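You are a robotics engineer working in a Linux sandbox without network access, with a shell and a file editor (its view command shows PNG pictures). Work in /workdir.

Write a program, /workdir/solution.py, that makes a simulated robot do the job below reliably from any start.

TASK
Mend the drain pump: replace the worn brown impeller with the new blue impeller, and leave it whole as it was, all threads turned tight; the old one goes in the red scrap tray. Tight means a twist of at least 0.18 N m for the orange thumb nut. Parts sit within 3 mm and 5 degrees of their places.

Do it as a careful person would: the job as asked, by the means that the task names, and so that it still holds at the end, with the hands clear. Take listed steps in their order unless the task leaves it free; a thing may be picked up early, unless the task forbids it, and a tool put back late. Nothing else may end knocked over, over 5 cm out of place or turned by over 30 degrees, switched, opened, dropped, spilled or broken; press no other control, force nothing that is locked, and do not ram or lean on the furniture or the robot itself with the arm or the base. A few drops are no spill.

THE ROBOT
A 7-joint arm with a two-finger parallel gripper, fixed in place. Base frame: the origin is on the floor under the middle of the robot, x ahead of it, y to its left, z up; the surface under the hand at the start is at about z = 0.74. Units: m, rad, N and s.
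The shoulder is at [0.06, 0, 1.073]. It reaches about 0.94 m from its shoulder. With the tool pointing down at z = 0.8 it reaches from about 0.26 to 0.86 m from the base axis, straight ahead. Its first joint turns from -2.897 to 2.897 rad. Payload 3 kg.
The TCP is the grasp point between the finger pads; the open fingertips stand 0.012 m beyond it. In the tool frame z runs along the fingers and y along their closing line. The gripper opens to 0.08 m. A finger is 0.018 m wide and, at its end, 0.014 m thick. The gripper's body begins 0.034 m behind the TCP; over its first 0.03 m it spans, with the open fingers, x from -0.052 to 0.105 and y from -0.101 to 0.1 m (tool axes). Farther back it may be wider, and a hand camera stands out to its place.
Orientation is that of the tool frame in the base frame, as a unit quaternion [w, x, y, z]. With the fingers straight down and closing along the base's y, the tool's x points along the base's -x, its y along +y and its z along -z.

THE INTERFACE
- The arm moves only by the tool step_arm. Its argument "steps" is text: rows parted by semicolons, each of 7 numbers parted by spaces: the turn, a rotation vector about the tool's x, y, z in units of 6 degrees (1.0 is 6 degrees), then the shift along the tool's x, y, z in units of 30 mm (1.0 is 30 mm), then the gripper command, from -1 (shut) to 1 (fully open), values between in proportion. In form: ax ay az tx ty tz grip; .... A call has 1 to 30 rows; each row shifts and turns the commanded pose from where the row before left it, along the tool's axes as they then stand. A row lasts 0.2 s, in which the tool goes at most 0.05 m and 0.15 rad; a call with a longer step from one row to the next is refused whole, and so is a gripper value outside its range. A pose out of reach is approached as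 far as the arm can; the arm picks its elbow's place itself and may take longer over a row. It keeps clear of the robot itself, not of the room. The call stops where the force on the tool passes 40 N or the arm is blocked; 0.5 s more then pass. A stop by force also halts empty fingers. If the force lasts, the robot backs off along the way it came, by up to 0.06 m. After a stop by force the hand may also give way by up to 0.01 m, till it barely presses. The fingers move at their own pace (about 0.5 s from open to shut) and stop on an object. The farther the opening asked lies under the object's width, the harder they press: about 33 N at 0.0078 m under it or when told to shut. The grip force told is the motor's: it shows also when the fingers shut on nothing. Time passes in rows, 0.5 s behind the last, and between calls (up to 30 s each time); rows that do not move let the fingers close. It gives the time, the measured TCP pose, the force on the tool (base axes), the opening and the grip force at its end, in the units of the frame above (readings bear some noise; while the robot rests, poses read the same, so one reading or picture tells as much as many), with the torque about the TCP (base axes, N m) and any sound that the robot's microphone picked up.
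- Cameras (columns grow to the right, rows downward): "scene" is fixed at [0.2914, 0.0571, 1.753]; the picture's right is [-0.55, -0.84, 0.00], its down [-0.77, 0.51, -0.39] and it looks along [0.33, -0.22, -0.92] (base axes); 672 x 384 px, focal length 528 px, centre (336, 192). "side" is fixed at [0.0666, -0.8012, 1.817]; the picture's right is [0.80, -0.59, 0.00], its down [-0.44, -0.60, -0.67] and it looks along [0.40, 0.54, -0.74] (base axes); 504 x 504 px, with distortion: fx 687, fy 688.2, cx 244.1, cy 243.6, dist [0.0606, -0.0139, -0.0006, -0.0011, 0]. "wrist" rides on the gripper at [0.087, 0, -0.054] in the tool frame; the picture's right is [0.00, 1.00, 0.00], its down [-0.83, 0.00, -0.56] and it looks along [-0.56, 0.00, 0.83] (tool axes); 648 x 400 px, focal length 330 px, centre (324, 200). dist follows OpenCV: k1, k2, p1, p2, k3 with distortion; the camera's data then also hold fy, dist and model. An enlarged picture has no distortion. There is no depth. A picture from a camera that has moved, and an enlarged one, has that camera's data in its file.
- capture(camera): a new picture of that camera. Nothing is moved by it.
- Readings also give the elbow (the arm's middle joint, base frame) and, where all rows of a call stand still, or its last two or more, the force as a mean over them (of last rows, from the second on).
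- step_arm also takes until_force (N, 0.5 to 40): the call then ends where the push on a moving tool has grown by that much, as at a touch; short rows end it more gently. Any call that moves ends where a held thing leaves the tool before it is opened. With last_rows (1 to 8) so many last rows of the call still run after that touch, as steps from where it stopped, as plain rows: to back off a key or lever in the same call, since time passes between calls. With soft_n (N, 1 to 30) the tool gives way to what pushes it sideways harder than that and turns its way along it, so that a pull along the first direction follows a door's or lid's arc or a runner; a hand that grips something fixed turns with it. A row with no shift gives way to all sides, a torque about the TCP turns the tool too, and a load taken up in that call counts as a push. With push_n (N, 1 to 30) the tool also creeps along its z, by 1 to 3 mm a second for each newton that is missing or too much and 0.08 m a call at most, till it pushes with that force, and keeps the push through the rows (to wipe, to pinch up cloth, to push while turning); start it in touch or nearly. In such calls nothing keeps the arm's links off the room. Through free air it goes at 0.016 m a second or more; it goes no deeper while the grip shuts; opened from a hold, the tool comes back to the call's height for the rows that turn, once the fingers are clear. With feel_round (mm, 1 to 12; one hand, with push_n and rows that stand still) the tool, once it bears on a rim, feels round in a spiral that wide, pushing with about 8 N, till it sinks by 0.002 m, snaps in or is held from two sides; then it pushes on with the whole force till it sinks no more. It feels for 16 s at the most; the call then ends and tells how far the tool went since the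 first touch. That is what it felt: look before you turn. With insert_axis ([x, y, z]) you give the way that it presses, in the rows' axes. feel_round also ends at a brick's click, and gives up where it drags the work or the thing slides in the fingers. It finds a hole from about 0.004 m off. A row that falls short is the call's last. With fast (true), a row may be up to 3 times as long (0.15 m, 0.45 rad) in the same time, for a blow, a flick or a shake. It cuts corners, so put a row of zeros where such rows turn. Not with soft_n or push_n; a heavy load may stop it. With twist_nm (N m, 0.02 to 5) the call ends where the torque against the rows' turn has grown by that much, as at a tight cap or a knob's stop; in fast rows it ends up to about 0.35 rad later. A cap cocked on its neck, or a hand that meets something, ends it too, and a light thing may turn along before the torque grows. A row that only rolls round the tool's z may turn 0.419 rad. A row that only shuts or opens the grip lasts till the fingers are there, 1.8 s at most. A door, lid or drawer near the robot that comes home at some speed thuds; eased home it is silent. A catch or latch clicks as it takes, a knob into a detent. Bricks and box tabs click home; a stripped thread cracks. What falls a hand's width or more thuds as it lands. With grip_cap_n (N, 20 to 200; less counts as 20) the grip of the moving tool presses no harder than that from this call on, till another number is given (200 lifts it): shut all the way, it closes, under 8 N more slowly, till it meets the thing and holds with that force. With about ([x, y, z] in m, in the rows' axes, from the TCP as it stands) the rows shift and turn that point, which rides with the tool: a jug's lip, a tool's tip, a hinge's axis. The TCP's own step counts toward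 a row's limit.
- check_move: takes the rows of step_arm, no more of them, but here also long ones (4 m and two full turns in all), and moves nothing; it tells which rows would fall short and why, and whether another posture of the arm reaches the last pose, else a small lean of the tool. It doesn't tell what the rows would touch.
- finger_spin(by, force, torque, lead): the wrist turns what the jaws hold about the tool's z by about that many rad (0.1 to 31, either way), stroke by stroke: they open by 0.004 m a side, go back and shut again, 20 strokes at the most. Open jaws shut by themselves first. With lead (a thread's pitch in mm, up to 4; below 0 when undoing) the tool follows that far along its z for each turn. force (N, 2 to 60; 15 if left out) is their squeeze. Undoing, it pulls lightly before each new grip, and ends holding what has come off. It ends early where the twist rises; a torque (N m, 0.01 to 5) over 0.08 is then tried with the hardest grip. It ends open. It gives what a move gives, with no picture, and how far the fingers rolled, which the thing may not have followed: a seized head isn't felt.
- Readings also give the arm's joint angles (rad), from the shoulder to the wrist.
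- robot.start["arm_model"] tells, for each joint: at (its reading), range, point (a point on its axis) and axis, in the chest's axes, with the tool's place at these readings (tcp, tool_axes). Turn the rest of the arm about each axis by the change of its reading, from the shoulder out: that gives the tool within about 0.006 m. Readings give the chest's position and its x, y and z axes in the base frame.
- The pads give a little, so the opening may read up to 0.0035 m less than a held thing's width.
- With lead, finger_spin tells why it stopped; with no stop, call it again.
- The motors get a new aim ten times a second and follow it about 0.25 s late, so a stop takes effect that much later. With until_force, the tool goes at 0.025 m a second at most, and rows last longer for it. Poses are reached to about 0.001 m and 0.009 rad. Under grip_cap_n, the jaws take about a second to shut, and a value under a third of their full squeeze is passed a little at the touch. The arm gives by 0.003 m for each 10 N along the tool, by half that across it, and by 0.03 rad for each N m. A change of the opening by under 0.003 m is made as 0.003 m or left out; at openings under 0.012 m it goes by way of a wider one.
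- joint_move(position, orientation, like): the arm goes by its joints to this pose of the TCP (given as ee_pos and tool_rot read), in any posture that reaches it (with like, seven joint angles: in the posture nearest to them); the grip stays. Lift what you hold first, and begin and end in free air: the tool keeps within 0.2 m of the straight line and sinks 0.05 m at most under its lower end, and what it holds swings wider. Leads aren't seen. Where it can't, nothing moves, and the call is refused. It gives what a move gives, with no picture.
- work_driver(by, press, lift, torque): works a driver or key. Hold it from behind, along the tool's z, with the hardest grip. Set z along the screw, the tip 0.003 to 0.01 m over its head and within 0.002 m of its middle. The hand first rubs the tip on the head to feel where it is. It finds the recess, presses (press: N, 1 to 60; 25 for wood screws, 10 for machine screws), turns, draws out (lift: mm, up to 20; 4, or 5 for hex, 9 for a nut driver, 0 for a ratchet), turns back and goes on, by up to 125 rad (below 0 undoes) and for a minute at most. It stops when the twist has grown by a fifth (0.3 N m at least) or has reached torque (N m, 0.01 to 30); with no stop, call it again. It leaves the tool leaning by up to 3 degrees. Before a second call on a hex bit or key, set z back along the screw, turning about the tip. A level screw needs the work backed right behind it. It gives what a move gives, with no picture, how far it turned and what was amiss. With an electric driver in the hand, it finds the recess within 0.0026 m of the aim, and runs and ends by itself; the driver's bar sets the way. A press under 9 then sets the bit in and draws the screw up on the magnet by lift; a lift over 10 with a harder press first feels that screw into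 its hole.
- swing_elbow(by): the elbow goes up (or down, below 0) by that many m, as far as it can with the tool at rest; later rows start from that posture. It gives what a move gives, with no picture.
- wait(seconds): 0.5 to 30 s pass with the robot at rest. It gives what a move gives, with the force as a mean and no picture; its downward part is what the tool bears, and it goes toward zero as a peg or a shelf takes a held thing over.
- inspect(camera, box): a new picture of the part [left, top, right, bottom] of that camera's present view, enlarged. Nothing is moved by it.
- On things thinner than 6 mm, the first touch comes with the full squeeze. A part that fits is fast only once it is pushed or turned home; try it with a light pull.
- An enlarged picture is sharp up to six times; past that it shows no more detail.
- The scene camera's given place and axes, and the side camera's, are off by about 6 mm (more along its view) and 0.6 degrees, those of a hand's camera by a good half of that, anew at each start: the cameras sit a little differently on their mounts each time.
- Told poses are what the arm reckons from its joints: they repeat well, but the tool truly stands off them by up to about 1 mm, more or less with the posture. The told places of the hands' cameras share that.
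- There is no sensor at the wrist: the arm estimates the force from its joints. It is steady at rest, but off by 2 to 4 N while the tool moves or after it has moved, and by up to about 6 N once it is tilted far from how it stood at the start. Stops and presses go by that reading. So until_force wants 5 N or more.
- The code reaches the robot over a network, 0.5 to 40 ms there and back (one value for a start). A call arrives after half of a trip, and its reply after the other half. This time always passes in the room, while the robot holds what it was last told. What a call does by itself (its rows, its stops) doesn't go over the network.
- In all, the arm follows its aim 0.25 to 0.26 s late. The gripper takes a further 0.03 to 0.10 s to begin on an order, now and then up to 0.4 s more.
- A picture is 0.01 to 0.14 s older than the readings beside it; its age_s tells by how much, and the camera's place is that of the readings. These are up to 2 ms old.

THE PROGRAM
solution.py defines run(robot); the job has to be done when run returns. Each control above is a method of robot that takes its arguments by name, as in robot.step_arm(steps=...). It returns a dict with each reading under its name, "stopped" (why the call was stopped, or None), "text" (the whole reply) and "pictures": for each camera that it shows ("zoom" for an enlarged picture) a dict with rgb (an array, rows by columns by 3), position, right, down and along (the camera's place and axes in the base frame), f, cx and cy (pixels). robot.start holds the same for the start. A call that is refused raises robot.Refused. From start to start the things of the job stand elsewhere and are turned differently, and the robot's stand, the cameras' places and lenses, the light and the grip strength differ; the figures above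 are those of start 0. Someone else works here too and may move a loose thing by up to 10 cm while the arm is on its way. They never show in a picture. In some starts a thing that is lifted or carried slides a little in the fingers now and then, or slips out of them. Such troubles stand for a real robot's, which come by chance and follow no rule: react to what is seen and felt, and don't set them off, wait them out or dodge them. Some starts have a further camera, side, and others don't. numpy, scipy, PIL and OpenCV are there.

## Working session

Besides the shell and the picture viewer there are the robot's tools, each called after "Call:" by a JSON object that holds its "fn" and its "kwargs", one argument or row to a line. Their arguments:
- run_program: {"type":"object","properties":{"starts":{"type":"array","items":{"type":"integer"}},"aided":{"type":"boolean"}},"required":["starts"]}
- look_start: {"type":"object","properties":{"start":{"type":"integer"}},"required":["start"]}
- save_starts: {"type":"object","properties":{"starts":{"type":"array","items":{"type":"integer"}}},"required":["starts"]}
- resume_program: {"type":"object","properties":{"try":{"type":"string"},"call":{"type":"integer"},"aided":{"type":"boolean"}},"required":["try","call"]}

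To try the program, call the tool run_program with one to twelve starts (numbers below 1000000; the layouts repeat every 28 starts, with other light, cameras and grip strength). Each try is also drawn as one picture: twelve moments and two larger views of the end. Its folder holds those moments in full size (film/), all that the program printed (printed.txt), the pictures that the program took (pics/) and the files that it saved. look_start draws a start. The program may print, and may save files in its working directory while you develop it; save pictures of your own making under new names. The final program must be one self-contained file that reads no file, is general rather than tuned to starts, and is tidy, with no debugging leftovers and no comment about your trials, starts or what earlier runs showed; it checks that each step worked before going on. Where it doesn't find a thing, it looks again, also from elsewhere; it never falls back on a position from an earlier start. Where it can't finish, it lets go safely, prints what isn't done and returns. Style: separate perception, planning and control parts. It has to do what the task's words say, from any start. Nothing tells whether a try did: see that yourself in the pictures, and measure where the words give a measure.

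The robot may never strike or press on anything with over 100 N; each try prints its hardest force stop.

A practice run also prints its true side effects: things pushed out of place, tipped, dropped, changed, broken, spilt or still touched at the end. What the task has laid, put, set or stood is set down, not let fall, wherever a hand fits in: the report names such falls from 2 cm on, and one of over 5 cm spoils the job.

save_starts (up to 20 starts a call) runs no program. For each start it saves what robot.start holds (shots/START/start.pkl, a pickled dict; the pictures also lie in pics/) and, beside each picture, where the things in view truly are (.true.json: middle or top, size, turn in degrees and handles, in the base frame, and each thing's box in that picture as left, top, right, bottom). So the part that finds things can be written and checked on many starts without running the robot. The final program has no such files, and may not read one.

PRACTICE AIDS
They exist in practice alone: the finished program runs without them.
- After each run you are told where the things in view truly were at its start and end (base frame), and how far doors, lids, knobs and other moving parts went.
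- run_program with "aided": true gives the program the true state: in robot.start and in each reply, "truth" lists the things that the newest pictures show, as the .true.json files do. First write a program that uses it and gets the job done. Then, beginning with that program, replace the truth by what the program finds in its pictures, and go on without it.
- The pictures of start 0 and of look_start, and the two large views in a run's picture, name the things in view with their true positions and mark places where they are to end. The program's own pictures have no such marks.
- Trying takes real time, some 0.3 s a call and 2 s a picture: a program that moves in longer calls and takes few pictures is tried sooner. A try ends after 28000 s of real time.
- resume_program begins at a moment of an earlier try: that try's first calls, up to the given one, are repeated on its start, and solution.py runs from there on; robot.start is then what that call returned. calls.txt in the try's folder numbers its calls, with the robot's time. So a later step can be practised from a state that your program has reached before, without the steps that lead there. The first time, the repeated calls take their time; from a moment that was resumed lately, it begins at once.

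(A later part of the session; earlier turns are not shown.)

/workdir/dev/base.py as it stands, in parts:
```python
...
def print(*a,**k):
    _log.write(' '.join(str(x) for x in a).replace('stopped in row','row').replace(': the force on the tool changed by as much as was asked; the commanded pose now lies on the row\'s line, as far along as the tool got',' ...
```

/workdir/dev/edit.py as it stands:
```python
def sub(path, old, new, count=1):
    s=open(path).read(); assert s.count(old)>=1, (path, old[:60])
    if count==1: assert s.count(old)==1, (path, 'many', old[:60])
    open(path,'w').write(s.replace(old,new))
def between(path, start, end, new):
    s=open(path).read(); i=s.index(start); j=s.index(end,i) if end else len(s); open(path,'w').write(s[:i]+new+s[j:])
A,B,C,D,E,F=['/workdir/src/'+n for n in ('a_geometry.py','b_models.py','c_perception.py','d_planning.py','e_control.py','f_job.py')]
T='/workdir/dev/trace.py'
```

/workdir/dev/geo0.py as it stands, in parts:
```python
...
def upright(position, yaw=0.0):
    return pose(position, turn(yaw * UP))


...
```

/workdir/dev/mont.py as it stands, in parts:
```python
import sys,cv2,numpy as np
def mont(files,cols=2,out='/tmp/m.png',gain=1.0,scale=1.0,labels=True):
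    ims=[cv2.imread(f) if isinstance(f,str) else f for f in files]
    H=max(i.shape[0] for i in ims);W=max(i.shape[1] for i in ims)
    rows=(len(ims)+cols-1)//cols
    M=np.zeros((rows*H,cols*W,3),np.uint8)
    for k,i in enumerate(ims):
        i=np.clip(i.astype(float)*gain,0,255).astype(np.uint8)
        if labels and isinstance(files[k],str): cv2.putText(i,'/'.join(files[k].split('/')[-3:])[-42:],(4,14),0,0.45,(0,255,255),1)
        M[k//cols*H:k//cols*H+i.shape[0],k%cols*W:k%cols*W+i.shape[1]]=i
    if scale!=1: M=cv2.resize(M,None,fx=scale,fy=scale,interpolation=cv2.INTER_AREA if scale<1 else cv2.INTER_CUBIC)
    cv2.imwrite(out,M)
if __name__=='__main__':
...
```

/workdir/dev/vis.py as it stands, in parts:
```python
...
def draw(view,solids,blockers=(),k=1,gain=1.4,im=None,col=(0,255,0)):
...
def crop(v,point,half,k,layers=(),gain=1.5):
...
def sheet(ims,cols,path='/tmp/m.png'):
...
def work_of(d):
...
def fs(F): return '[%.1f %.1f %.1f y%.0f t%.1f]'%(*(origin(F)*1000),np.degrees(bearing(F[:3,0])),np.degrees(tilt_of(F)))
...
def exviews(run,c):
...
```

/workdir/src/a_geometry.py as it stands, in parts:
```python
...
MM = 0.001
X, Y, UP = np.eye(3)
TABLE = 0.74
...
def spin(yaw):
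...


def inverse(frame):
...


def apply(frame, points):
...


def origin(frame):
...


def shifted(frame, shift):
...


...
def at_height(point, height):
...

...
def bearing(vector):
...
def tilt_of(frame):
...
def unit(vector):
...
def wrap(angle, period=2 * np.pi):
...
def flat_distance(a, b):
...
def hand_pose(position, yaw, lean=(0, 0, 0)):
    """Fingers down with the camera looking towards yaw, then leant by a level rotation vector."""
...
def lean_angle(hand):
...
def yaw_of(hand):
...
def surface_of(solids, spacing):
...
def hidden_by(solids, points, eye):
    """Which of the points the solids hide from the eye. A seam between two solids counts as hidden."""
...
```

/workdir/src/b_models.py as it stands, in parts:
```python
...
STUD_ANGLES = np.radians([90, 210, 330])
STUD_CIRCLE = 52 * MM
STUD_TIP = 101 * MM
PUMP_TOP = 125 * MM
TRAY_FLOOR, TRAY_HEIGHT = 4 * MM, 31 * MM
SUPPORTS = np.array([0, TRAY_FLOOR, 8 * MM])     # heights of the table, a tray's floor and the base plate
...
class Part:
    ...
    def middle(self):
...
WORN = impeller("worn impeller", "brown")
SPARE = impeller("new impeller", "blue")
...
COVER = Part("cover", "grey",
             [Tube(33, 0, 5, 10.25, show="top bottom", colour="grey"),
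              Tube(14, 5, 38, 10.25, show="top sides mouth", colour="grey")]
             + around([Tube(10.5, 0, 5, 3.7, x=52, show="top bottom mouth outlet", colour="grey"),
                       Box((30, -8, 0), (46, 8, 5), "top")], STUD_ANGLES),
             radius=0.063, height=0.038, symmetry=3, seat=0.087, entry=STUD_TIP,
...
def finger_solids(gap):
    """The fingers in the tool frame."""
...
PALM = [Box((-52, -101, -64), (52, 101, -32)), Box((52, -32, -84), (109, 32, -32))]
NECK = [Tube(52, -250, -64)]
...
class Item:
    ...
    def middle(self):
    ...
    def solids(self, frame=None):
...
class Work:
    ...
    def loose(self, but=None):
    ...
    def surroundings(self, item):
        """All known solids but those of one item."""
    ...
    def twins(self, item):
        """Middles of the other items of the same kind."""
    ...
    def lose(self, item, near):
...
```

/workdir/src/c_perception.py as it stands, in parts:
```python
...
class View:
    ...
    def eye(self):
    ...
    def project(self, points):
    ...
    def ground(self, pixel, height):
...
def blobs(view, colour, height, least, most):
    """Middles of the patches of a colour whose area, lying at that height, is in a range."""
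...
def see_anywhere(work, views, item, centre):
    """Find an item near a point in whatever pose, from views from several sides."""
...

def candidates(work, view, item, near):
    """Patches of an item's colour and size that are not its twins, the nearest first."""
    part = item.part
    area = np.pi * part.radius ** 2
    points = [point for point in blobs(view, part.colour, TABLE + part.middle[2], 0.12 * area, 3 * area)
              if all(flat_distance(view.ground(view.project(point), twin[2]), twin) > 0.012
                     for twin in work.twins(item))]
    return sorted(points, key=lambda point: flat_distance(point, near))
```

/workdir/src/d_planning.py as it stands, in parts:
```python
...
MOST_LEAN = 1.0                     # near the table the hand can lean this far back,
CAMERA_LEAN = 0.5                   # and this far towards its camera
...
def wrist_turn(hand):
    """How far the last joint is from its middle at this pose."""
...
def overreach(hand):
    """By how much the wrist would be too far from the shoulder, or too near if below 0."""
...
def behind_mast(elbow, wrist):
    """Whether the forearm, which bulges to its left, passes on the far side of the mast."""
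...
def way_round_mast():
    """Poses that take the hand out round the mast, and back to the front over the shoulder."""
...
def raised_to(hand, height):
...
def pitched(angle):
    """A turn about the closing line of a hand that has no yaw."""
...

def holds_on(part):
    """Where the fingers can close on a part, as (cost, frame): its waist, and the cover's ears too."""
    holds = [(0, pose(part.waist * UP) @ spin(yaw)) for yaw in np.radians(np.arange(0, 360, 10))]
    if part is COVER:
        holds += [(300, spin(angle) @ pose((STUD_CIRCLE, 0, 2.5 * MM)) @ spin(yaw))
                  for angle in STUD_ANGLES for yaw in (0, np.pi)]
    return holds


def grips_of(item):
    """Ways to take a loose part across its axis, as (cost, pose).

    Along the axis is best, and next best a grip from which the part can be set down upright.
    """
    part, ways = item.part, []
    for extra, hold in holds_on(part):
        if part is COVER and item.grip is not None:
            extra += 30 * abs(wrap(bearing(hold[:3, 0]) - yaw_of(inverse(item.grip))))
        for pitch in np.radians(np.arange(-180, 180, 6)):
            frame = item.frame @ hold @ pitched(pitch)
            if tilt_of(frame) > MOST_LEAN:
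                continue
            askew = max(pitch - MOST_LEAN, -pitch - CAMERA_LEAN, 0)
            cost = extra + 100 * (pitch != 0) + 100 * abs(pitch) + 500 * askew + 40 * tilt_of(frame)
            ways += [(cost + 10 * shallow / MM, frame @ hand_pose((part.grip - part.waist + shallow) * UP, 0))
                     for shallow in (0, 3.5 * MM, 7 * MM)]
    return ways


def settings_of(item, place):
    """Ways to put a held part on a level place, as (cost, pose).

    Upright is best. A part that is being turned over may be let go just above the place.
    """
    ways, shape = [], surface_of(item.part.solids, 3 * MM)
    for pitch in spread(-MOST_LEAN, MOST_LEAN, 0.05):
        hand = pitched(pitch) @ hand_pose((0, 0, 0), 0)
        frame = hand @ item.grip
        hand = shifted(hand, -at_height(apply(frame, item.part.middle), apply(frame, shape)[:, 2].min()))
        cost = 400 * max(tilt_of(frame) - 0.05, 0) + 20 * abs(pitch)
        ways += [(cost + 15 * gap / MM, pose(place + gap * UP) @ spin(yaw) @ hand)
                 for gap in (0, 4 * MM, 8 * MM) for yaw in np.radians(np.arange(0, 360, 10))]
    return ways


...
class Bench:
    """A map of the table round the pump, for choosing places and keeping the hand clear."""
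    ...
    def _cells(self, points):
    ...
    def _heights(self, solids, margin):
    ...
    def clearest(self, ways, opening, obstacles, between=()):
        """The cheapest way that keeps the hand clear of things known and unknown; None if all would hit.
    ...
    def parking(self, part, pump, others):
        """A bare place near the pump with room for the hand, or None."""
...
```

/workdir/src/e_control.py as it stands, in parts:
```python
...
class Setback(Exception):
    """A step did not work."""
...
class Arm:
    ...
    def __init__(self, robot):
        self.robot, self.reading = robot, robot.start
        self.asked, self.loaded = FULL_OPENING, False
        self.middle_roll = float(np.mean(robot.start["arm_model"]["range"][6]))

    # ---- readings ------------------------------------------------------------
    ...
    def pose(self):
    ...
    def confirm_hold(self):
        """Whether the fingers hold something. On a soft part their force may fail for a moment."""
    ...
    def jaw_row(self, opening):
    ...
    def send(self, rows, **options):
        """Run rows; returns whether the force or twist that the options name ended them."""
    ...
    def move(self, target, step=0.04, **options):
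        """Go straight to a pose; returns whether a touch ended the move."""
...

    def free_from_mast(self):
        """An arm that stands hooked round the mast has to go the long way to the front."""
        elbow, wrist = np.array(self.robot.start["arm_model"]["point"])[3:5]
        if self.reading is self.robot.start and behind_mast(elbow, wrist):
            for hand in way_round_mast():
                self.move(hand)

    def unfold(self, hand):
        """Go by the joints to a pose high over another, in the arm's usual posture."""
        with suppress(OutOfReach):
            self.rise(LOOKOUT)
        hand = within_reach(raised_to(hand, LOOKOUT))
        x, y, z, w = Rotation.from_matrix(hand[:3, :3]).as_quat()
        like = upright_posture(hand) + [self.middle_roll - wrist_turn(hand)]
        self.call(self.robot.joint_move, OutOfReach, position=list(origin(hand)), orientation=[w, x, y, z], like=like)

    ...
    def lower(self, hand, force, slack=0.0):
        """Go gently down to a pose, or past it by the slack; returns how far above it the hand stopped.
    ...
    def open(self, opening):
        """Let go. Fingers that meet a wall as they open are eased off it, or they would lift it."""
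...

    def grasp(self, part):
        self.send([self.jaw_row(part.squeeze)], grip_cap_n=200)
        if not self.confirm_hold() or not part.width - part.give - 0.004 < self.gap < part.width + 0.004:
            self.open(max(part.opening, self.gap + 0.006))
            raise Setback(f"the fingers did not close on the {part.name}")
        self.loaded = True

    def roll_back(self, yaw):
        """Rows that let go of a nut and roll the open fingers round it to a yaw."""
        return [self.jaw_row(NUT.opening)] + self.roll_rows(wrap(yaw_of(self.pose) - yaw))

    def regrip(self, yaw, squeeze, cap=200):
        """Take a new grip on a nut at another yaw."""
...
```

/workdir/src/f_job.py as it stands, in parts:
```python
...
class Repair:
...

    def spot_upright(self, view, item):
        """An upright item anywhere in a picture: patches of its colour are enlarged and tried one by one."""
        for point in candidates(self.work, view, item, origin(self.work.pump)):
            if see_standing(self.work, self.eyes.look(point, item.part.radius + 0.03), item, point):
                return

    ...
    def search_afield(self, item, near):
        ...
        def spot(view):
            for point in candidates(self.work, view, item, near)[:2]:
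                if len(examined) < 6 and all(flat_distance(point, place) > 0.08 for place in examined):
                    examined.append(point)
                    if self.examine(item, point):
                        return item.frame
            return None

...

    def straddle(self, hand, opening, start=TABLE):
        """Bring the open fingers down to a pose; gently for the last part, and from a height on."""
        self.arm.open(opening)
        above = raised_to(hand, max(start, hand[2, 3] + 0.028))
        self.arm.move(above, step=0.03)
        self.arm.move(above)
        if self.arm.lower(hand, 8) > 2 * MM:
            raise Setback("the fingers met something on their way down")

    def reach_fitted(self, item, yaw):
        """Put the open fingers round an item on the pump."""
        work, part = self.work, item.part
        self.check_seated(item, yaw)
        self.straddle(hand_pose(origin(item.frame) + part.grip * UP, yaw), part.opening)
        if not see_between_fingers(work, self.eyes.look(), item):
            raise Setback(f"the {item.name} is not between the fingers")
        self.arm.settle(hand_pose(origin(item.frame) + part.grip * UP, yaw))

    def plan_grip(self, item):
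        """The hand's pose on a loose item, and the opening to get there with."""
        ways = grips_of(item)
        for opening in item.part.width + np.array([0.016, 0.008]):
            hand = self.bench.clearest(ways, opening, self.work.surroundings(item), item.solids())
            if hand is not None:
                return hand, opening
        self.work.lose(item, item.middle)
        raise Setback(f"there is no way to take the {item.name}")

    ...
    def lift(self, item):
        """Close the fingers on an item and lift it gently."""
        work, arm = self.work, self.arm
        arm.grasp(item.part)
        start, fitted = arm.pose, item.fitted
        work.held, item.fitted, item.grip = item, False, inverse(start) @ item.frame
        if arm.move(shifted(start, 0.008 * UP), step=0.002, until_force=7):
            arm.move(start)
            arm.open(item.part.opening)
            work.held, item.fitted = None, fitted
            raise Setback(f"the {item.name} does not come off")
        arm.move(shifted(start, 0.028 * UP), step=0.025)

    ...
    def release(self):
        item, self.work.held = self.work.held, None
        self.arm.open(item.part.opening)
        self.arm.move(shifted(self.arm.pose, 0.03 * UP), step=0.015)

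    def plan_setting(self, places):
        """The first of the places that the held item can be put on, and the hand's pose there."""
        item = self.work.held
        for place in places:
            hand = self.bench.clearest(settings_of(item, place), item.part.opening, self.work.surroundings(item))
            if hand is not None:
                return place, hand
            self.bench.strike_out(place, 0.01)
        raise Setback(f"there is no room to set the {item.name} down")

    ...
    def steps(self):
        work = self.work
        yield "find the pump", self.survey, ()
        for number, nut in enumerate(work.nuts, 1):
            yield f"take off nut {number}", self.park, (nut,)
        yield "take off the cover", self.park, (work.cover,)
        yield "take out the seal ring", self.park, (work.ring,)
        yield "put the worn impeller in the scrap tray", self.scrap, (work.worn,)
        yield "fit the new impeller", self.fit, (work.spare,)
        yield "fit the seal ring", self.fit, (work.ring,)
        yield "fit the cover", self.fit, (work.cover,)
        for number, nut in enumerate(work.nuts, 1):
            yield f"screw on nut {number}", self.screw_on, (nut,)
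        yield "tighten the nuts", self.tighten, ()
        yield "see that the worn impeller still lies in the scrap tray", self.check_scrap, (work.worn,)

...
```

```bash
cd /workdir && python3 - <<'EOF'
exec(open('/workdir/dev/edit.py').read())
between(E,'    def free_from_mast(self):','    def unfold(','''    def come_to_front(self):
        """An arm that starts hooked round the mast has to go the long way to the table."""
        while self.detour:
            self.move(self.detour[0])
            self.detour.pop(0)

''')
sub(E,'''        self.middle_roll = float(np.mean(robot.start["arm_model"]["range"][6]))
''','''        model = robot.start["arm_model"]
        self.middle_roll = float(np.mean(model["range"][6]))
        self.detour = list(way_round_mast()) if behind_mast(*np.array(model["point"])[3:5]) else []
''')
sub(F,'''        yield "find the pump", self.survey, ()
''','''        yield "bring the arm to the table", self.arm.come_to_front, ()
        yield "find the pump", self.survey, ()
''')
sub(F,'''    def spot_upright(self, view, item):
        """An upright item anywhere in a picture: patches of its colour are enlarged and tried one by one."""
        for point in candidates(self.work, view, item, origin(self.work.pump)):
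''','''    def leads(self, view, item, near):
        """Places within reach at which a picture may show an item, the nearest first."""
        return sorted(filter(in_front, candidates(self.work, view, item)), key=lambda point: flat_distance(point, near))

    def spot_upright(self, view, item):
        """An upright item anywhere in a picture: patches of its colour are enlarged and tried one by one."""
        for point in self.leads(view, item, origin(self.work.pump))[:6]:
''')
sub(F,'''candidates(self.work, view, item, near)[:2]''','''self.leads(view, item, near)[:2]''')
between(C,'def candidates(',None,'''def candidates(work, view, item):
    """Patches of an item's colour and size that are not its twins."""
    part = item.part
    area = np.pi * part.radius ** 2
    return [point for point in blobs(view, part.colour, TABLE + part.middle[2], 0.12 * area, 3 * area)
            if all(flat_distance(view.ground(view.project(point), twin[2]), twin) > 0.012 for twin in work.twins(item))]


''')
between(F,'    def straddle(','    def reach_fitted','''    def straddle(self, hand, opening, start=TABLE):
        """Bring the open fingers to a pose: gently from a height on, and the last of the way along their length."""
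        self.arm.open(opening)
        short = shifted(hand, -(0.028 + 0.03 * lean_angle(hand)) * hand[:3, 2])
        self.arm.move(raised_to(short, max(start, short[2, 3])), step=0.03)
        for goal in (short, hand):
            if self.arm.lower(goal, 8) > 3 * MM:
                raise Setback("the fingers met something on their way down")

''')
EOF
sed -i 's/self.arm.lower(goal, 8) > 3 \* MM/self.arm.lower(goal, 8) > 2 * MM/' src/f_job.py
grep -n "def lower" -A18 src/e_control.py; grep -n "EXAMINE" runs/020_start{17,22,15,12,10}/log.txt | awk -F'EXAMINE' '{print $1 substr($2,1,70)}' | awk 'NR%4==1' | head -30
```

```text
172:    def lower(self, hand, force, slack=0.0):
173-        """Go gently down to a pose, or past it by the slack; returns how far above it the hand stopped.
174-
175-        The force reading is rough, so an early touch counts only if it comes twice at the same height.
176-        """
177-        goal = shifted(hand, -slack * UP)
178-        for _ in range(6):
179-            if not self.move(goal, step=0.004 if force > 6 else 0.0015, until_force=force):
180-                break
181-            first = self.height
182-            if first < hand[2, 3] + 1.5 * MM:
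183-                break
184-            self.move(shifted(self.pose, 0.003 * UP))
185-            if not self.move(goal, step=0.0015, until_force=force) or self.height > first - MM:
186-                break
187-        return self.height - hand[2, 3]
188-
189-    def feel_for_hole(self):
190-        """Press lightly on a rim and feel round until the load sinks."""
runs/020_start17/log.txt:509: 672.2 c402  worn impeller True [530.2 -226.7 760.5 y10.0 t115.7] [([0.533, -0.211
runs/020_start17/log.txt:607: 799.0 c460  worn impeller True [530.3 -226.8 759.7 y10.0 t115.7] [([0.533, -0.211
runs/020_start17/log.txt:704: 925.1 c517  worn impeller True [529.7 -226.3 759.0 y10.0 t115.7] [([0.533, -0.211
runs/020_start22/log.txt:564: 694.3 c421  worn impeller True [547.5 -344.6 761.0 y-78.3 t115.5] [([0.534, -0.35
runs/020_start22/log.txt:664: 822.0 c481  worn impeller True [547.4 -344.6 761.2 y149.8 t115.5] [([0.534, -0.35
runs/020_start15/log.txt:561: 748.5 c442  cover True [395.6 -132.1 773.1 y-138.8 t123.8] [([0.419, -0.134, 0.77
runs/020_start15/log.txt:665: 914.2 c506  cover True [395.7 -131.9 773.4 y-138.8 t123.7] [([0.419, -0.134, 0.77
runs/020_start15/log.txt:768:1077.0 c569  cover True [395.5 -131.8 774.1 y-138.7 t123.5] [([0.419, -0.134, 0.77
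runs/020_start12/log.txt:496: 718.8 c408  cover False  [([0.095, 0.399, 0.759], -23.0, 180)]
runs/020_start12/log.txt:658: 866.7 c554  cover False  [([0.095, 0.399, 0.759], -23.0, 180)]
runs/020_start12/log.txt:752:1016.9 c637  cover False  [([0.095, 0.399, 0.759], -23.0, 180)]
runs/020_start12/log.txt:951:1180.9 c821  cover False  [([0.095, 0.399, 0.759], -23.0, 180)]
runs/020_start12/log.txt:1112:1335.0 c965  cover False  [([0.095, 0.399, 0.759], -23.0, 180)]
runs/020_start12/log.txt:1290:1514.9 c1126  cover False  [([0.095, 0.399, 0.759], -23.0, 180)]
runs/020_start12/log.txt:1464:1686.7 c1283  cover False  [([0.095, 0.399, 0.759], -23.0, 180)]
runs/020_start12/log.txt:1650:1862.5 c1452  cover False  [([0.095, 0.399, 0.759], -23.0, 180)]
runs/020_start12/log.txt:1871:2061.9 c1652  cover False  [([0.095, 0.399, 0.759], -23.0, 180)]
runs/020_start10/log.txt:258: 375.4 c210  thumb nut True [144.5 493.7 749.8 y0.7 t4.5] [([-0.027, 0.476, 0.748]
runs/020_start10/log.txt:355: 480.1 c267  thumb nut True [144.5 493.4 750.2 y0.0 t3.2] [([-0.027, 0.476, 0.748]
runs/020_start10/log.txt:455: 587.9 c327  thumb nut True [145.0 493.6 750.4 y-0.6 t5.3] [([-0.027, 0.476, 0.748
```

```bash
cd /workdir && python3 - <<'EOF'
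exec(open('/workdir/dev/edit.py').read())
sub(F,'''        for goal in (short, hand):
            if self.arm.lower(goal, 8) > 2 * MM:
                raise Setback("the fingers met something on their way down")
''','''        if self.arm.lower(short, 8) > 6 * MM or self.arm.lower(hand, 8) > 2 * MM:
            raise Setback("the fingers met something on their way down")
''')
EOF
ls dev; cat > /tmp/t.py <<'E'
exec(open('/workdir/dev/vis.py').read())
def case(run,c,which,frame=None):
    vs=exviews(run,c); w=work_of(vs[0].d); it=getattr(w,which); it.fitted=False
    t=time.time()
    if frame is None:
        ctr=at_height(np.mean([v.ground(v.size/2,TABLE+.04) for v in vs],0),TABLE+.04)
        print(run,see_anywhere(w,vs,it,ctr),fs(it.frame),'%.0fs'%(time.time()-t))
    b=Bench(origin(w.pump)); b.bare[:]=True
    ways=grips_of(it)
    for op in it.part.width+np.array([.016,.008]):
        t=time.time(); h=b.clearest(ways,op,w.surroundings(it),it.solids())
        if h is not None: break
    if h is None: print(' no grip'); return
    it.grip=inverse(h)@it.frame; w.held=it
    print(' grip',origin(h)*1000,'lean %.0f'%np.degrees(lean_angle(h)),'cost',next(c for c,x in ways if x is h),'hold',origin(inverse(it.grip))*1000,'pitch %.0f'%np.degrees(np.arccos(-it.grip[2,2])),'%.1fs'%(time.time()-t))
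    place=b.parking(it.part,w.pump,w.loose()); t=time.time()
    h=b.clearest(settings_of(it,place),it.part.opening,w.surroundings(it))
    print(' set',None if h is None else ('lean %.0f'%np.degrees(lean_angle(h)),fs(h@it.grip)),'%.1fs'%(time.time()-t))
case('020_start17',402,'worn');case('020_start22',421,'worn');case('020_start15',442,'cover');case('020_start12',408,'cover')
E
python3 /tmp/t.py
```

```text
base.py
dims.pkl
dims.py
edit.py
exam.py
geo0.py
inject.py
mont.py
t1.py
t2.py
t3.py
t4.py
t5.py
t6.py
t7.py
t8.py
trace.py
turns.py
twist.py
vis.py
vis0.py
wc.pkl
020_start17 True [530.2 -226.7 760.5 y-37 t115.7] 10s
 no grip
020_start22 True [547.5 -344.6 761.0 y-78 t115.5] 10s
 no grip
020_start15 True [395.6 -132.1 773.1 y-139 t123.8] 19s
 grip [ 426.49 -134.7   814.89] lean 52 cost 940.1232308635196 hold [-45.03 -26.     2.5 ] pitch 72 0.1s
 set ('lean 40', '[601.0 -221.6 758.8 y-104 t31.9]') 0.2sTraceback (most recent call last):
  File "/tmp/t.py", line 19, in <module>
    case('020_start17',402,'worn');case('020_start22',421,'worn');case('020_start15',442,'cover');case('020_start12',408,'cover')
                                                                                                  ~~~~^^^^^^^^^^^^^^^^^^^^^^^^^^^
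  File "/tmp/t.py", line 7, in case
    print(run,see_anywhere(w,vs,it,ctr),fs(it.frame),'%.0fs'%(time.time()-t))
                                        ~~^^^^^^^^^^
  File "<string>", line 48, in fs
  File "/workdir/src/a_geometry.py", line 60, in origin
    return frame[:3, 3].copy()
           ~~~~~^^^^^^^
TypeError: 'NoneType' object is not subscriptable
```

```bash
cd /workdir && cat dev/exam.py; cat > /tmp/t.py <<'E'
exec(open('/workdir/dev/vis.py').read())
vs=exviews('020_start17',402); w=work_of(vs[0].d); it=w.worn; it.fitted=False
ctr=at_height(np.mean([v.ground(v.size/2,TABLE+.04) for v in vs],0),TABLE+.04)
see_anywhere(w,vs,it,ctr); pickle.dump((it.frame,),open('/tmp/f.pkl','wb'))
print(fs(it.frame), it.frame[:3,2], apply(it.frame,WORN.waist*UP)*1000, 'pump',fs(w.pump))
b=Bench(origin(w.pump)); b.bare[:]=True
op=0.03; body=PALM+finger_solids(op); taken=surface_of(it.solids(),2*MM)
close=b._heights(w.surroundings(it),2.5*MM)
sh=dict(palm=surface_of(PALM,6*MM),fing=surface_of(finger_solids(op),4*MM),neck=surface_of(NECK,.012))
for cost,h in sorted(grips_of(it),key=lambda w:w[0])[:400:12]:
    r={k:round(1000*float((apply(h,p)[:,2]-close[b._cells(apply(h,p))]).min()),1) for k,p in sh.items()}
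    print('%.0f lean %.0f pitch %.0f'%(cost,np.degrees(lean_angle(h)),np.degrees(np.arccos(-h[:3,2]@it.frame[:3,2]))),r,hidden_by(body,apply(inverse(h),taken),100*UP).sum(),'%.1f %.2f'%(wrist_turn(h),overreach(h)))
sheet([crop(v,it.middle,90,2,[(it.solids(),(0,255,0))]) for v in vs],4)
E
python3 /tmp/t.py
```

```text
exec(open('/workdir/dev/vis.py').read())
import re,os
from multiprocessing import Pool
cases=[]
for f in sorted(sum((glob.glob('runs/%s*/log.txt'%p) for p in sys.argv[2:]),[])):
    run=f.split('/')[1]; last=None
    for l in open(f):
        if 'EXAMINE' in l:
            name=re.search(r'EXAMINE (.*?) (True|False)',l).group(1); tr=l[l.index('[(['):].strip()
            if tr!=last and re.search(sys.argv[1],name): cases.append((run,int(l.split()[1][1:]),name,eval(tr)))
            last=tr
def one(a):
    run,c,name,tr=a; views=exviews(run,c); w=work_of(views[-1].d)
    item=next(i for i in w.items if i.name==name and i.frame is None and not i.fitted)
    A_=np.zeros((3,3)); b=np.zeros(3)
    for v in views:
        d=unit(v.ground(v.size/2,TABLE)-v.eye); M=np.eye(3)-np.outer(d,d); A_+=M; b+=M@v.eye
    cen=at_height(np.linalg.solve(A_,b),TABLE+.04); t=time.process_time()
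    ok=see_anywhere(w,views,item,cen); t=time.process_time()-t
    T=min(tr,key=lambda x:np.linalg.norm(np.array(x[0])-(item.middle if ok else cen)))
    return '%s %d %s %s | truth %s off %.0f | %.0fs'%(run,c,name,fs(item.frame) if ok else None,T,flat_distance(T[0],cen)*1000,t)
with Pool(2) as p:
    for r in p.imap(one,cases): print(r,flush=True)
[530.2 -226.7 760.5 y-37 t115.7] [ 0.16  0.89 -0.43] [ 534.65 -202.82  748.81] pump [532.9 -101.6 740.0 y-40 t0.0]
267 lean 56 pitch 60 {'palm': -137.2, 'fing': -18.0, 'neck': -67.7} 0 -2.1 0.00
337 lean 56 pitch 60 {'palm': -133.3, 'fing': -48.0, 'neck': -63.4} 0 -2.2 0.00
387 lean 47 pitch 72 {'palm': -118.9, 'fing': -15.3, 'neck': -52.8} 0 -2.2 0.00
420 lean 45 pitch 72 {'palm': -113.1, 'fing': -9.6, 'neck': -47.9} 0 -2.1 0.00
454 lean 54 pitch 78 {'palm': -110.8, 'fing': -22.6, 'neck': -57.0} 0 -2.2 0.00
481 lean 42 pitch 78 {'palm': -103.7, 'fing': -12.2, 'neck': -42.3} 0 -2.2 0.00
510 lean 44 pitch 84 {'palm': -111.4, 'fing': -13.3, 'neck': -44.7} 0 -2.0 0.00
520 lean 47 pitch 78 {'palm': -100.5, 'fing': -13.0, 'neck': -47.5} 0 -2.2 0.00
550 lean 51 pitch 84 {'palm': -115.9, 'fing': -14.6, 'neck': -44.8} 0 -2.0 0.00
572 lean 32 pitch 84 {'palm': -87.3, 'fing': -1.4, 'neck': -31.9} 0 -2.1 0.00
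579 lean 42 pitch 84 {'palm': -86.3, 'fing': -12.1, 'neck': -39.9} 0 -2.2 0.00
596 lean 27 pitch 90 {'palm': -77.7, 'fing': -7.1, 'neck': -36.2} 0 -2.2 0.00
614 lean 54 pitch 66 {'palm': -88.3, 'fing': -53.6, 'neck': -62.7} 0 1.0 0.00
631 lean 27 pitch 90 {'palm': -74.6, 'fing': -3.9, 'neck': -30.1} 0 -2.2 0.00
640 lean 39 pitch 90 {'palm': -95.4, 'fing': -7.3, 'neck': -28.8} 0 -2.0 0.00
650 lean 54 pitch 90 {'palm': -93.8, 'fing': -20.2, 'neck': -31.9} 0 -2.4 0.00
670 lean 45 pitch 72 {'palm': -89.9, 'fing': -9.5, 'neck': -47.9} 0 1.0 0.00
684 lean 23 pitch 102 {'palm': -66.3, 'fing': -12.0, 'neck': -28.7} 0 -2.2 0.00
696 lean 39 pitch 102 {'palm': -71.9, 'fing': -20.4, 'neck': -17.1} 0 -2.4 0.00
705 lean 42 pitch 96 {'palm': -72.0, 'fing': -13.6, 'neck': -25.3} 0 -2.3 0.00
713 lean 14 pitch 102 {'palm': -60.7, 'fing': -1.6, 'neck': -26.7} 0 -2.1 0.00
732 lean 41 pitch 102 {'palm': -108.3, 'fing': -12.5, 'neck': 13.7} 0 -1.9 0.00
744 lean 19 pitch 108 {'palm': -59.5, 'fing': -11.2, 'neck': -23.3} 1 -2.3 0.00
755 lean 37 pitch 84 {'palm': -81.2, 'fing': -14.2, 'neck': -39.4} 0 0.9 0.00
764 lean 39 pitch 78 {'palm': -74.8, 'fing': -0.1, 'neck': -36.9} 0 1.0 0.00
771 lean 8 pitch 108 {'palm': -56.0, 'fing': -0.6, 'neck': -23.1} 0 -2.1 0.00
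787 lean 32 pitch 84 {'palm': -76.4, 'fing': -4.4, 'neck': -34.9} 0 1.0 0.00
799 lean 48 pitch 108 {'palm': -107.1, 'fing': -15.4, 'neck': 25.4} 0 -1.8 0.00
810 lean 26 pitch 90 {'palm': -76.1, 'fing': -6.7, 'neck': -38.1} 0 1.0 0.00
820 lean 39 pitch 90 {'palm': -67.8, 'fing': -12.7, 'neck': -33.4} 0 1.1 0.00
827 lean 37 pitch 108 {'palm': -52.5, 'fing': -11.1, 'neck': -6.0} 0 -2.4 0.00
835 lean 8 pitch 114 {'palm': -51.2, 'fing': -3.2, 'neck': -11.6} 4 -2.2 0.00
848 lean 28 pitch 114 {'palm': -77.5, 'fing': -6.6, 'neck': 37.4} 0 -1.9 0.00
863 lean 9 pitch 120 {'palm': -48.2, 'fing': -5.9, 'neck': 4.0} 8 -2.2 0.00
```

View /tmp/m.png

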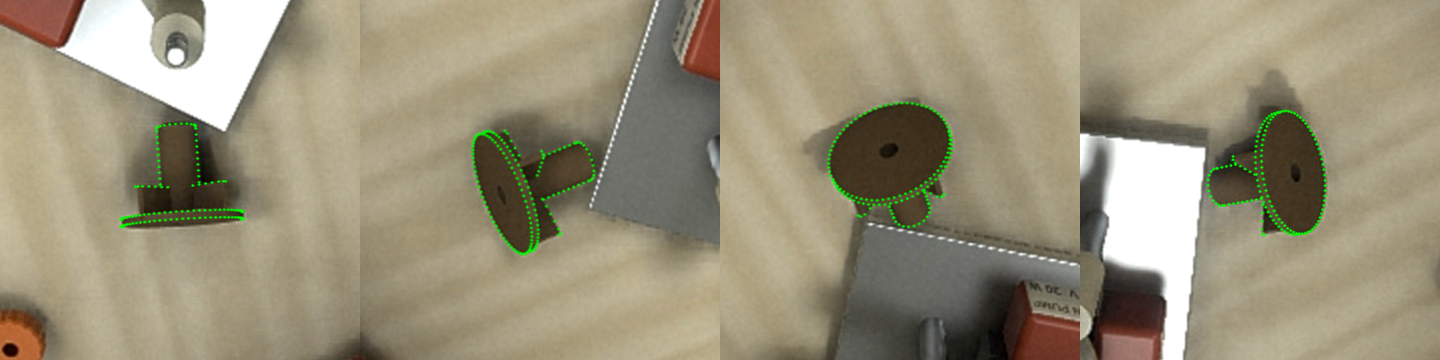

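```bash
cd /workdir && python3 - <<'EOF'
exec(open('/workdir/dev/edit.py').read())
between(D,'def holds_on(part):','def settings_of','''def holds_on(part):
    """Where the fingers can close on a part, the best first: (width, depth of the grip, frames closed on along y)."""
    yaws = [spin(yaw) for yaw in np.radians(np.arange(0, 360, 10))]
    yield part.width, part.grip - part.waist, [pose(part.waist * UP) @ yaw for yaw in yaws]
    if part is COVER:
        ears = [spin(angle) @ pose((STUD_CIRCLE, 0, 2.5 * MM)) for angle in STUD_ANGLES]
        yield EAR_WIDTH, 0.0, [ear @ spin(yaw) for ear in ears for yaw in (0, np.pi)]
    if part in (WORN, SPARE):
        yield 2 * part.radius, 0.0, [pose(3 * MM * UP) @ yaw for yaw in yaws]


def grips_of(item, holds, depth):
    """Ways to take a loose part across its axis, as (cost, pose).

    Along the axis is best, and next best a grip from which the part can be set down upright.
    """
    ways = []
    for hold in holds:
        for pitch in np.radians(np.arange(-180, 180, 6)):
            frame = item.frame @ hold @ pitched(pitch)
            if tilt_of(frame) > MOST_LEAN:
                continue
            askew = max(pitch - MOST_LEAN, -pitch - CAMERA_LEAN, 0)
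            cost = 100 * (pitch != 0) + 100 * abs(pitch) + 500 * askew + 40 * tilt_of(frame)
            if item.part is COVER and item.grip is not None:
                cost += 30 * abs(wrap(bearing(hold[:3, 0]) - yaw_of(inverse(item.grip))))
            ways += [(cost + 10 * shallow / MM, frame @ hand_pose((depth + shallow) * UP, 0))
                     for shallow in (0, 3.5 * MM, 7 * MM)]
    return ways


''')
sub(B,'''STUD_TIP = 101 * MM
''','''STUD_TIP = 101 * MM
EAR_WIDTH = 21 * MM
''')
between(F,'        ways = grips_of(item)\n','        self.work.lose(item, item.middle)\n        raise Setback(f"there is no way','''        for width, depth, holds in holds_on(item.part):
            ways = grips_of(item, holds, depth)
            for opening in (width + 0.016, width + 0.008):
                hand = self.bench.clearest(ways, opening, self.work.surroundings(item), item.solids())
                if hand is not None:
                    return hand, opening
''')
between(E,'    def grasp(self, part):','    def roll_back','''    def opening_round(self, part):
        """The opening that frees a held part."""
        return max(part.opening, self.gap + 0.007)

    def grasp(self, part):
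        opening = self.asked
        self.send([self.jaw_row(part.squeeze)], grip_cap_n=200)
        if not self.confirm_hold() or not part.width - part.give - 0.004 < self.gap < opening - 0.004:
            self.open(max(opening, self.opening_round(part)))
            raise Setback(f"the fingers did not close on the {part.name}")
        self.loaded = True

''')
sub(F,'''            arm.open(item.part.opening)
            work.held, item.fitted = None, fitted''','''            arm.open(arm.opening_round(item.part))
            work.held, item.fitted = None, fitted''')
sub(F,'''        self.arm.open(item.part.opening)
        self.arm.move(shifted(self.arm.pose, 0.03 * UP), step=0.015)''','''        self.arm.open(self.arm.opening_round(item.part))
        self.arm.move(shifted(self.arm.pose, 0.03 * UP), step=0.015)''')
sub(F,'''        item = self.work.held
        for place in places:
            hand = self.bench.clearest(settings_of(item, place), item.part.opening, self.work.surroundings(item))
''','''        item = self.work.held
        opening = self.arm.opening_round(item.part)
        for place in places:
            hand = self.bench.clearest(settings_of(item, place), opening, self.work.surroundings(item))
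''')
EOF
cat > dev/regrip.py <<'E'
exec(open('/workdir/dev/vis.py').read())
def centre(views):
    A_=np.zeros((3,3)); b=np.zeros(3)
    for v in views:
        d=unit(v.ground(v.size/2,TABLE)-v.eye); M=np.eye(3)-np.outer(d,d); A_+=M; b+=M@v.eye
    return at_height(np.linalg.solve(A_,b),TABLE+.04)
def case(run,c,which):
    vs=exviews(run,c); w=work_of(vs[0].d); it=getattr(w,which); it.fitted=False
    t=time.time()
    ok=see_anywhere(w,vs,it,centre(vs)); print(run,ok and fs(it.frame),'pump',fs(w.pump),'%.0fs'%(time.time()-t))
    if not ok: return
    b=Bench(origin(w.pump)); b.bare[:]=True; h=None; t=time.time()
    for width,depth,holds in holds_on(it.part):
        ways=grips_of(it,holds,depth)
        for op in width+np.array([.016,.008]):
            h=b.clearest(ways,op,w.surroundings(it),it.solids())
            if h is not None: break
        if h is not None: break
    if h is None: print(' no grip'); return
    it.grip=inverse(h)@it.frame; w.held=it
    print(' grip',op,origin(h)*1000,'lean %.0f'%np.degrees(lean_angle(h)),'cost %.0f'%next(c for c,x in ways if x is h),'hold',origin(inverse(it.grip))*1000,'pitch %.0f'%np.degrees(np.arccos(-it.grip[2,2])),'%.1fs'%(time.time()-t))
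    place=b.parking(it.part,w.pump,w.loose()); t=time.time()
    h=b.clearest(settings_of(it,place),max(it.part.opening,width+.007),w.surroundings(it))
    print(' set',None if h is None else ('lean %.0f'%np.degrees(lean_angle(h)),fs(h@it.grip)),'%.1fs'%(time.time()-t))
case('020_start17',402,'worn');case('020_start22',421,'worn');case('020_start15',442,'cover');case('020_start12',408,'cover')
E
python3 dev/regrip.py
```

```text
020_start17 [530.2 -226.7 760.5 y-37 t115.7] pump [532.9 -101.6 740.0 y-40 t0.0] 10s
 grip 0.06 [ 530.71 -224.09  759.21] lean 8 cost 986 hold [-0. -0.  3.] pitch 108 0.9s
 set ('lean 23', '[513.6 -276.4 761.8 y-104 t85.1]') 0.3s
020_start22 [547.5 -344.6 761.0 y-79 t115.5] pump [672.3 -130.9 740.0 y-101 t0.0] 10s
 no grip
020_start15 [395.6 -132.1 773.1 y-139 t123.8] pump [446.6 -317.6 740.0 y-68 t0.0] 18s
 grip 0.037000000000000005 [ 426.49 -134.7   814.89] lean 52 cost 640 hold [-45.03 -26.     2.5 ] pitch 72 1.1s
 set ('lean 40', '[601.0 -221.6 758.8 y-104 t31.9]') 0.2s
020_start12 False pump [169.8 524.5 740.0 y-25 t0.0] 19s
```

```bash
cd /workdir && python3 dev/exam.py cover 020_start12; cat > /tmp/t.py <<'E'
exec(open('/workdir/dev/regrip.py').read().split('def case')[0])
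vs=exviews('020_start22',421); w=work_of(vs[0].d); it=w.worn; it.fitted=False
see_anywhere(w,vs,it,centre(vs))
print(fs(it.frame), it.frame[:3,2], 'tray',fs(w.tray),[(i.name,fs(i.frame)) for i in w.loose()])
b=Bench(origin(w.pump)); b.bare[:]=True
close=b._heights(w.surroundings(it),2.5*MM)
for width,depth,holds in holds_on(it.part):
  op=width+.008; body=PALM+finger_solids(op); taken=surface_of(it.solids(),2*MM)
  sh=dict(palm=surface_of(PALM,6*MM),fing=surface_of(finger_solids(op),4*MM),neck=surface_of(NECK,.012)); L=[]
  for cost,h in sorted(grips_of(it,holds,depth),key=lambda w:w[0]):
    r={k:round(1000*float((apply(h,p)[:,2]-close[b._cells(apply(h,p))]).min()),1) for k,p in sh.items()}
    L.append((min(r.values()),'%.0f lean %.0f pitch %.0f'%(cost,np.degrees(lean_angle(h)),np.degrees(np.arccos(-h[:3,2]@it.frame[:3,2]))),r,hidden_by(body,apply(inverse(h),taken),100*UP).sum(),'%.1f %.2f'%(wrist_turn(h),overreach(h))))
  for l in sorted(L,key=lambda l:-l[0])[:6]: print(l)
v2=exviews('020_start12',408)
sheet([crop(v,it.middle,120,1.5,[(it.solids(),(0,255,0))]) for v in vs]+[cv2.resize(draw(v,None),(360,360)) for v in v2],4)
E
python3 /tmp/t.py
```

```text
020_start12 327 cover [100.7 410.9 778.3 y97 t179.7] | truth ([0.095, 0.399, 0.759], -23.0, 180) off 18 | 21s
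[547.5 -344.6 761.0 y-79 t115.5] [-0.78 -0.46 -0.43] tray [601.6 -439.9 744.0 y87 t0.0] [('thumb nut', '[540.1 -11.8 740.0 y-70 t0.0]'), ('thumb nut', '[502.5 -191.6 740.0 y150 t0.0]'), ('thumb nut', '[490.5 -119.0 740.0 y20 t0.0]'), ('cover', '[435.6 -293.9 740.0 y-109 t0.0]'), ('seal ring', '[573.4 -280.8 740.0 y-39 t0.0]'), ('worn impeller', '[547.5 -344.6 761.0 y-79 t115.5]'), ('new impeller', '[666.7 81.8 742.0 y-39 t0.0]')]
(-3.3, '1008 lean 27 pitch 126', {'palm': -3.3, 'fing': -0.6, 'neck': 46.8}, np.int64(4), '0.1 0.00')
(-3.3, '1258 lean 27 pitch 126', {'palm': -3.3, 'fing': -0.6, 'neck': 46.8}, np.int64(4), '-3.0 0.00')
(-8.2, '973 lean 27 pitch 126', {'palm': -8.2, 'fing': -3.7, 'neck': 43.6}, np.int64(4), '0.1 0.00')
(-8.2, '1223 lean 27 pitch 126', {'palm': -8.2, 'fing': -3.7, 'neck': 43.6}, np.int64(4), '-3.0 0.00')
(-11.5, '1072 lean 29 pitch 132', {'palm': -11.5, 'fing': -6.1, 'neck': 41.1}, np.int64(51), '0.1 0.00')
(-11.5, '1322 lean 29 pitch 132', {'palm': -11.5, 'fing': -6.1, 'neck': 41.1}, np.int64(51), '-3.0 0.00')
(-5.0, '945 lean 26 pitch 120', {'palm': 4.8, 'fing': -5.0, 'neck': 50.1}, np.int64(0), '0.1 0.00')
(-5.0, '1195 lean 26 pitch 120', {'palm': 4.8, 'fing': -5.0, 'neck': 50.1}, np.int64(0), '-3.0 0.00')
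(-5.4, '882 lean 26 pitch 114', {'palm': 6.9, 'fing': -5.4, 'neck': 52.2}, np.int64(0), '0.2 0.00')
(-5.4, '1132 lean 26 pitch 114', {'palm': 6.9, 'fing': -5.4, 'neck': 52.2}, np.int64(0), '-3.0 0.00')
(-6.2, '820 lean 28 pitch 108', {'palm': -1.1, 'fing': -6.2, 'neck': 57.4}, np.int64(0), '0.2 0.00')
(-6.2, '1070 lean 28 pitch 108', {'palm': -1.1, 'fing': -6.2, 'neck': 57.4}, np.int64(0), '-3.0 0.00')
```

View /tmp/m.png

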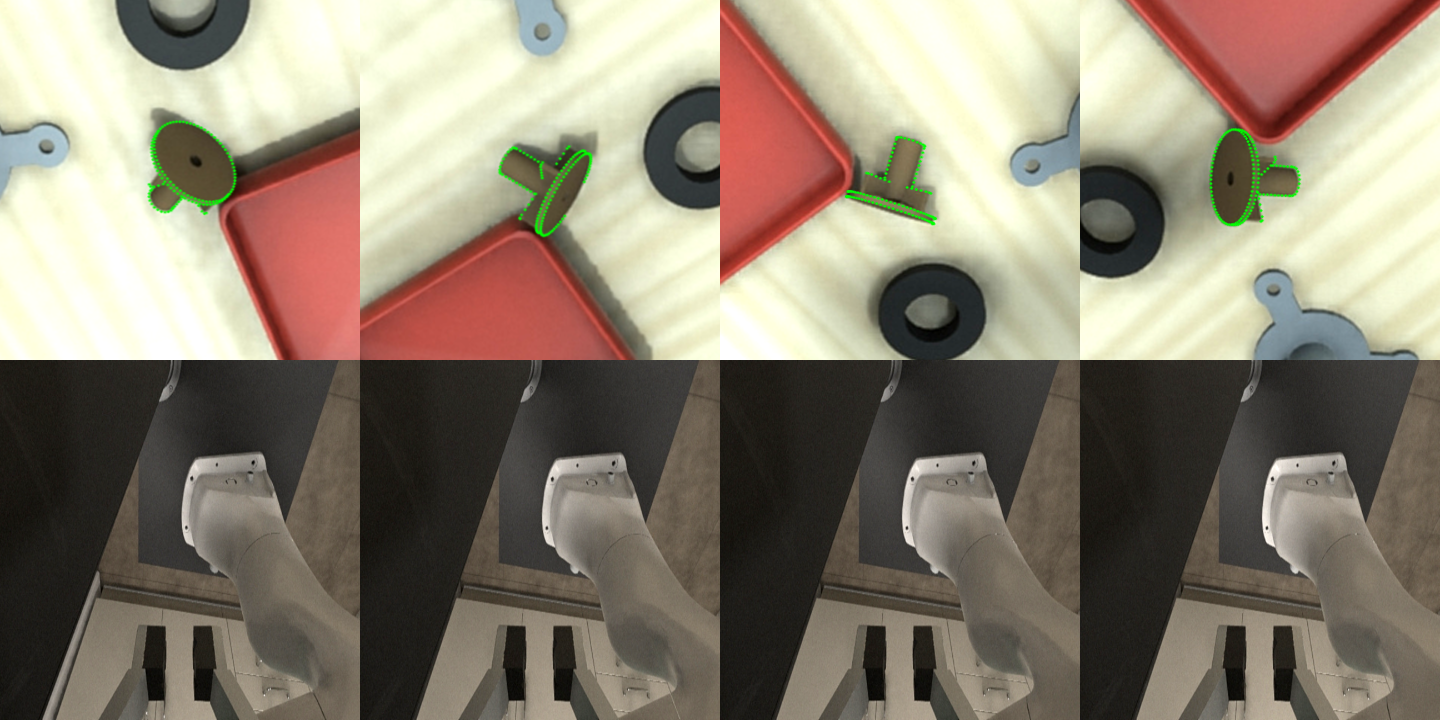

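```bash
cd /workdir && sed -i "s/^case('020_start17'.*/if len(sys.argv)>1: case(sys.argv[1],int(sys.argv[2]),sys.argv[3])/" dev/regrip.py && python3 dev/regrip.py 020_start12 327 cover; for s in 12 15 17; do grep -n "!!\|> examine\|EXAMINE" runs/020_start$s/log.txt | cut -c1-150 | head -12; echo; done; head -5 runs/020_start12/calls.txt; sed -n 305,312p runs/020_start12/calls.txt | cut -c1-150
```

```text
020_start12 [100.7 410.9 778.3 y97 t179.7] pump [169.8 524.5 740.0 y-25 t0.0] 21s
 grip 0.037000000000000005 [ 80.75 362.89 776.12] lean 30 cost 1192 hold [-45.03 -26.     2.5 ] pitch 150 1.5s
 set ('lean 57', '[196.9 363.8 776.5 y-175 t92.7]') 0.1s
382: 546.3 c310 !! INJECT drop cover away 0.054
385: 550.4 c312 !! SETBACK in set_down the load slipped out of the fingers [([0.095, 0.399, 0.759], -23.0, 180)]
390: 551.3 c313 > examine cover
406: 568.8 c327 EXAMINE cover False  [([0.095, 0.399, 0.759], -23.0, 180)]
411: 593.5 c330 > examine cover
425: 607.6 c342 EXAMINE cover False  [([0.095, 0.399, 0.759], -23.0, 180)]
442: 656.4 c358 > examine cover
467: 676.5 c381 EXAMINE cover False  [([0.095, 0.399, 0.759], -23.0, 180)]
468: 676.5 c381 > examine cover
496: 718.8 c408 EXAMINE cover False  [([0.095, 0.399, 0.759], -23.0, 180)]
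503: 722.6 c414 > examine cover
532: 742.2 c441 EXAMINE cover False  [([0.095, 0.399, 0.759], -23.0, 180)]

137: 203.3 c114 !! INJECT drop thumb nut away 0.032
140: 207.5 c116 !! SETBACK in set_down the load slipped out of the fingers [([0.461, -0.321, 0.873], -82.0, 0), ([0.409, -0.287, 0.84], -67.0, 0), ([0
145: 208.6 c117 > examine thumb nut
160: 224.2 c130 EXAMINE thumb nut True [460.7 -322.1 865.6 y0.2 t1.8] [([0.461, -0.321, 0.873], -82.0, 0), ([0.409, -0.287, 0.84], -67.0, 0), ([0.444,
416: 606.8 c337 !! SETBACK in unscrew the nut does not come up its thread [([0.298, -0.414, 0.748], -118.0, 0), ([0.517, -0.144, 0.748], 9.0, 0), ([0.
537: 726.8 c425 !! INJECT drop cover away 0.051
540: 730.5 c427 !! SETBACK in set_down the load slipped out of the fingers [([0.419, -0.134, 0.773], 85.0, 124)]
545: 731.5 c428 > examine cover
561: 748.5 c442 EXAMINE cover True [395.6 -132.1 773.1 y-138.8 t123.8] [([0.419, -0.134, 0.773], 85.0, 124)]
565: 748.5 c442 !! SETBACK in reach_loose there is no way to take the cover [([0.419, -0.134, 0.773], 85.0, 124)]
570: 769.1 c443 > examine cover
586: 788.5 c457 EXAMINE cover True [395.6 -131.6 773.4 y-138.9 t123.7] [([0.419, -0.134, 0.773], 85.0, 124)]

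486: 651.6 c386 !! INJECT drop worn impeller away 0.034
489: 655.3 c388 !! SETBACK in find_tray the load slipped out of the fingers [([0.533, -0.211, 0.753], -38.0, 116)]
494: 656.2 c389 > examine worn impeller
509: 672.2 c402 EXAMINE worn impeller True [530.2 -226.7 760.5 y10.0 t115.7] [([0.533, -0.211, 0.753], -38.0, 116)]
513: 672.2 c402 !! SETBACK in reach_loose there is no way to take the worn impeller [([0.533, -0.211, 0.753], -38.0, 116)]
518: 685.1 c403 > examine worn impeller
533: 703.8 c416 EXAMINE worn impeller True [530.2 -226.7 760.3 y10.0 t115.6] [([0.533, -0.211, 0.753], -38.0, 116)]
537: 703.8 c416 !! SETBACK in reach_loose there is no way to take the worn impeller [([0.533, -0.211, 0.753], -38.0, 116)]
542: 716.0 c417 > examine worn impeller
557: 734.7 c430 EXAMINE worn impeller True [530.0 -226.7 760.2 y10.5 t115.7] [([0.533, -0.211, 0.753], -38.0, 116)]
561: 734.7 c430 !! SETBACK in reach_loose there is no way to take the worn impeller [([0.533, -0.211, 0.753], -38.0, 116)]
566: 746.7 c431 > examine worn impeller

1 0.1 s capture
2 9.1 s step_arm
3 11.8 s step_arm
4 12.5 s step_arm
5 12.6 s capture
305 542.1 s step_arm
306 543.0 s step_arm
307 544.6 s step_arm
308 545.3 s step_arm
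309 546.3 s step_arm
310 546.4 s capture
311 549.3 s step_arm
312 550.4 s wait
```

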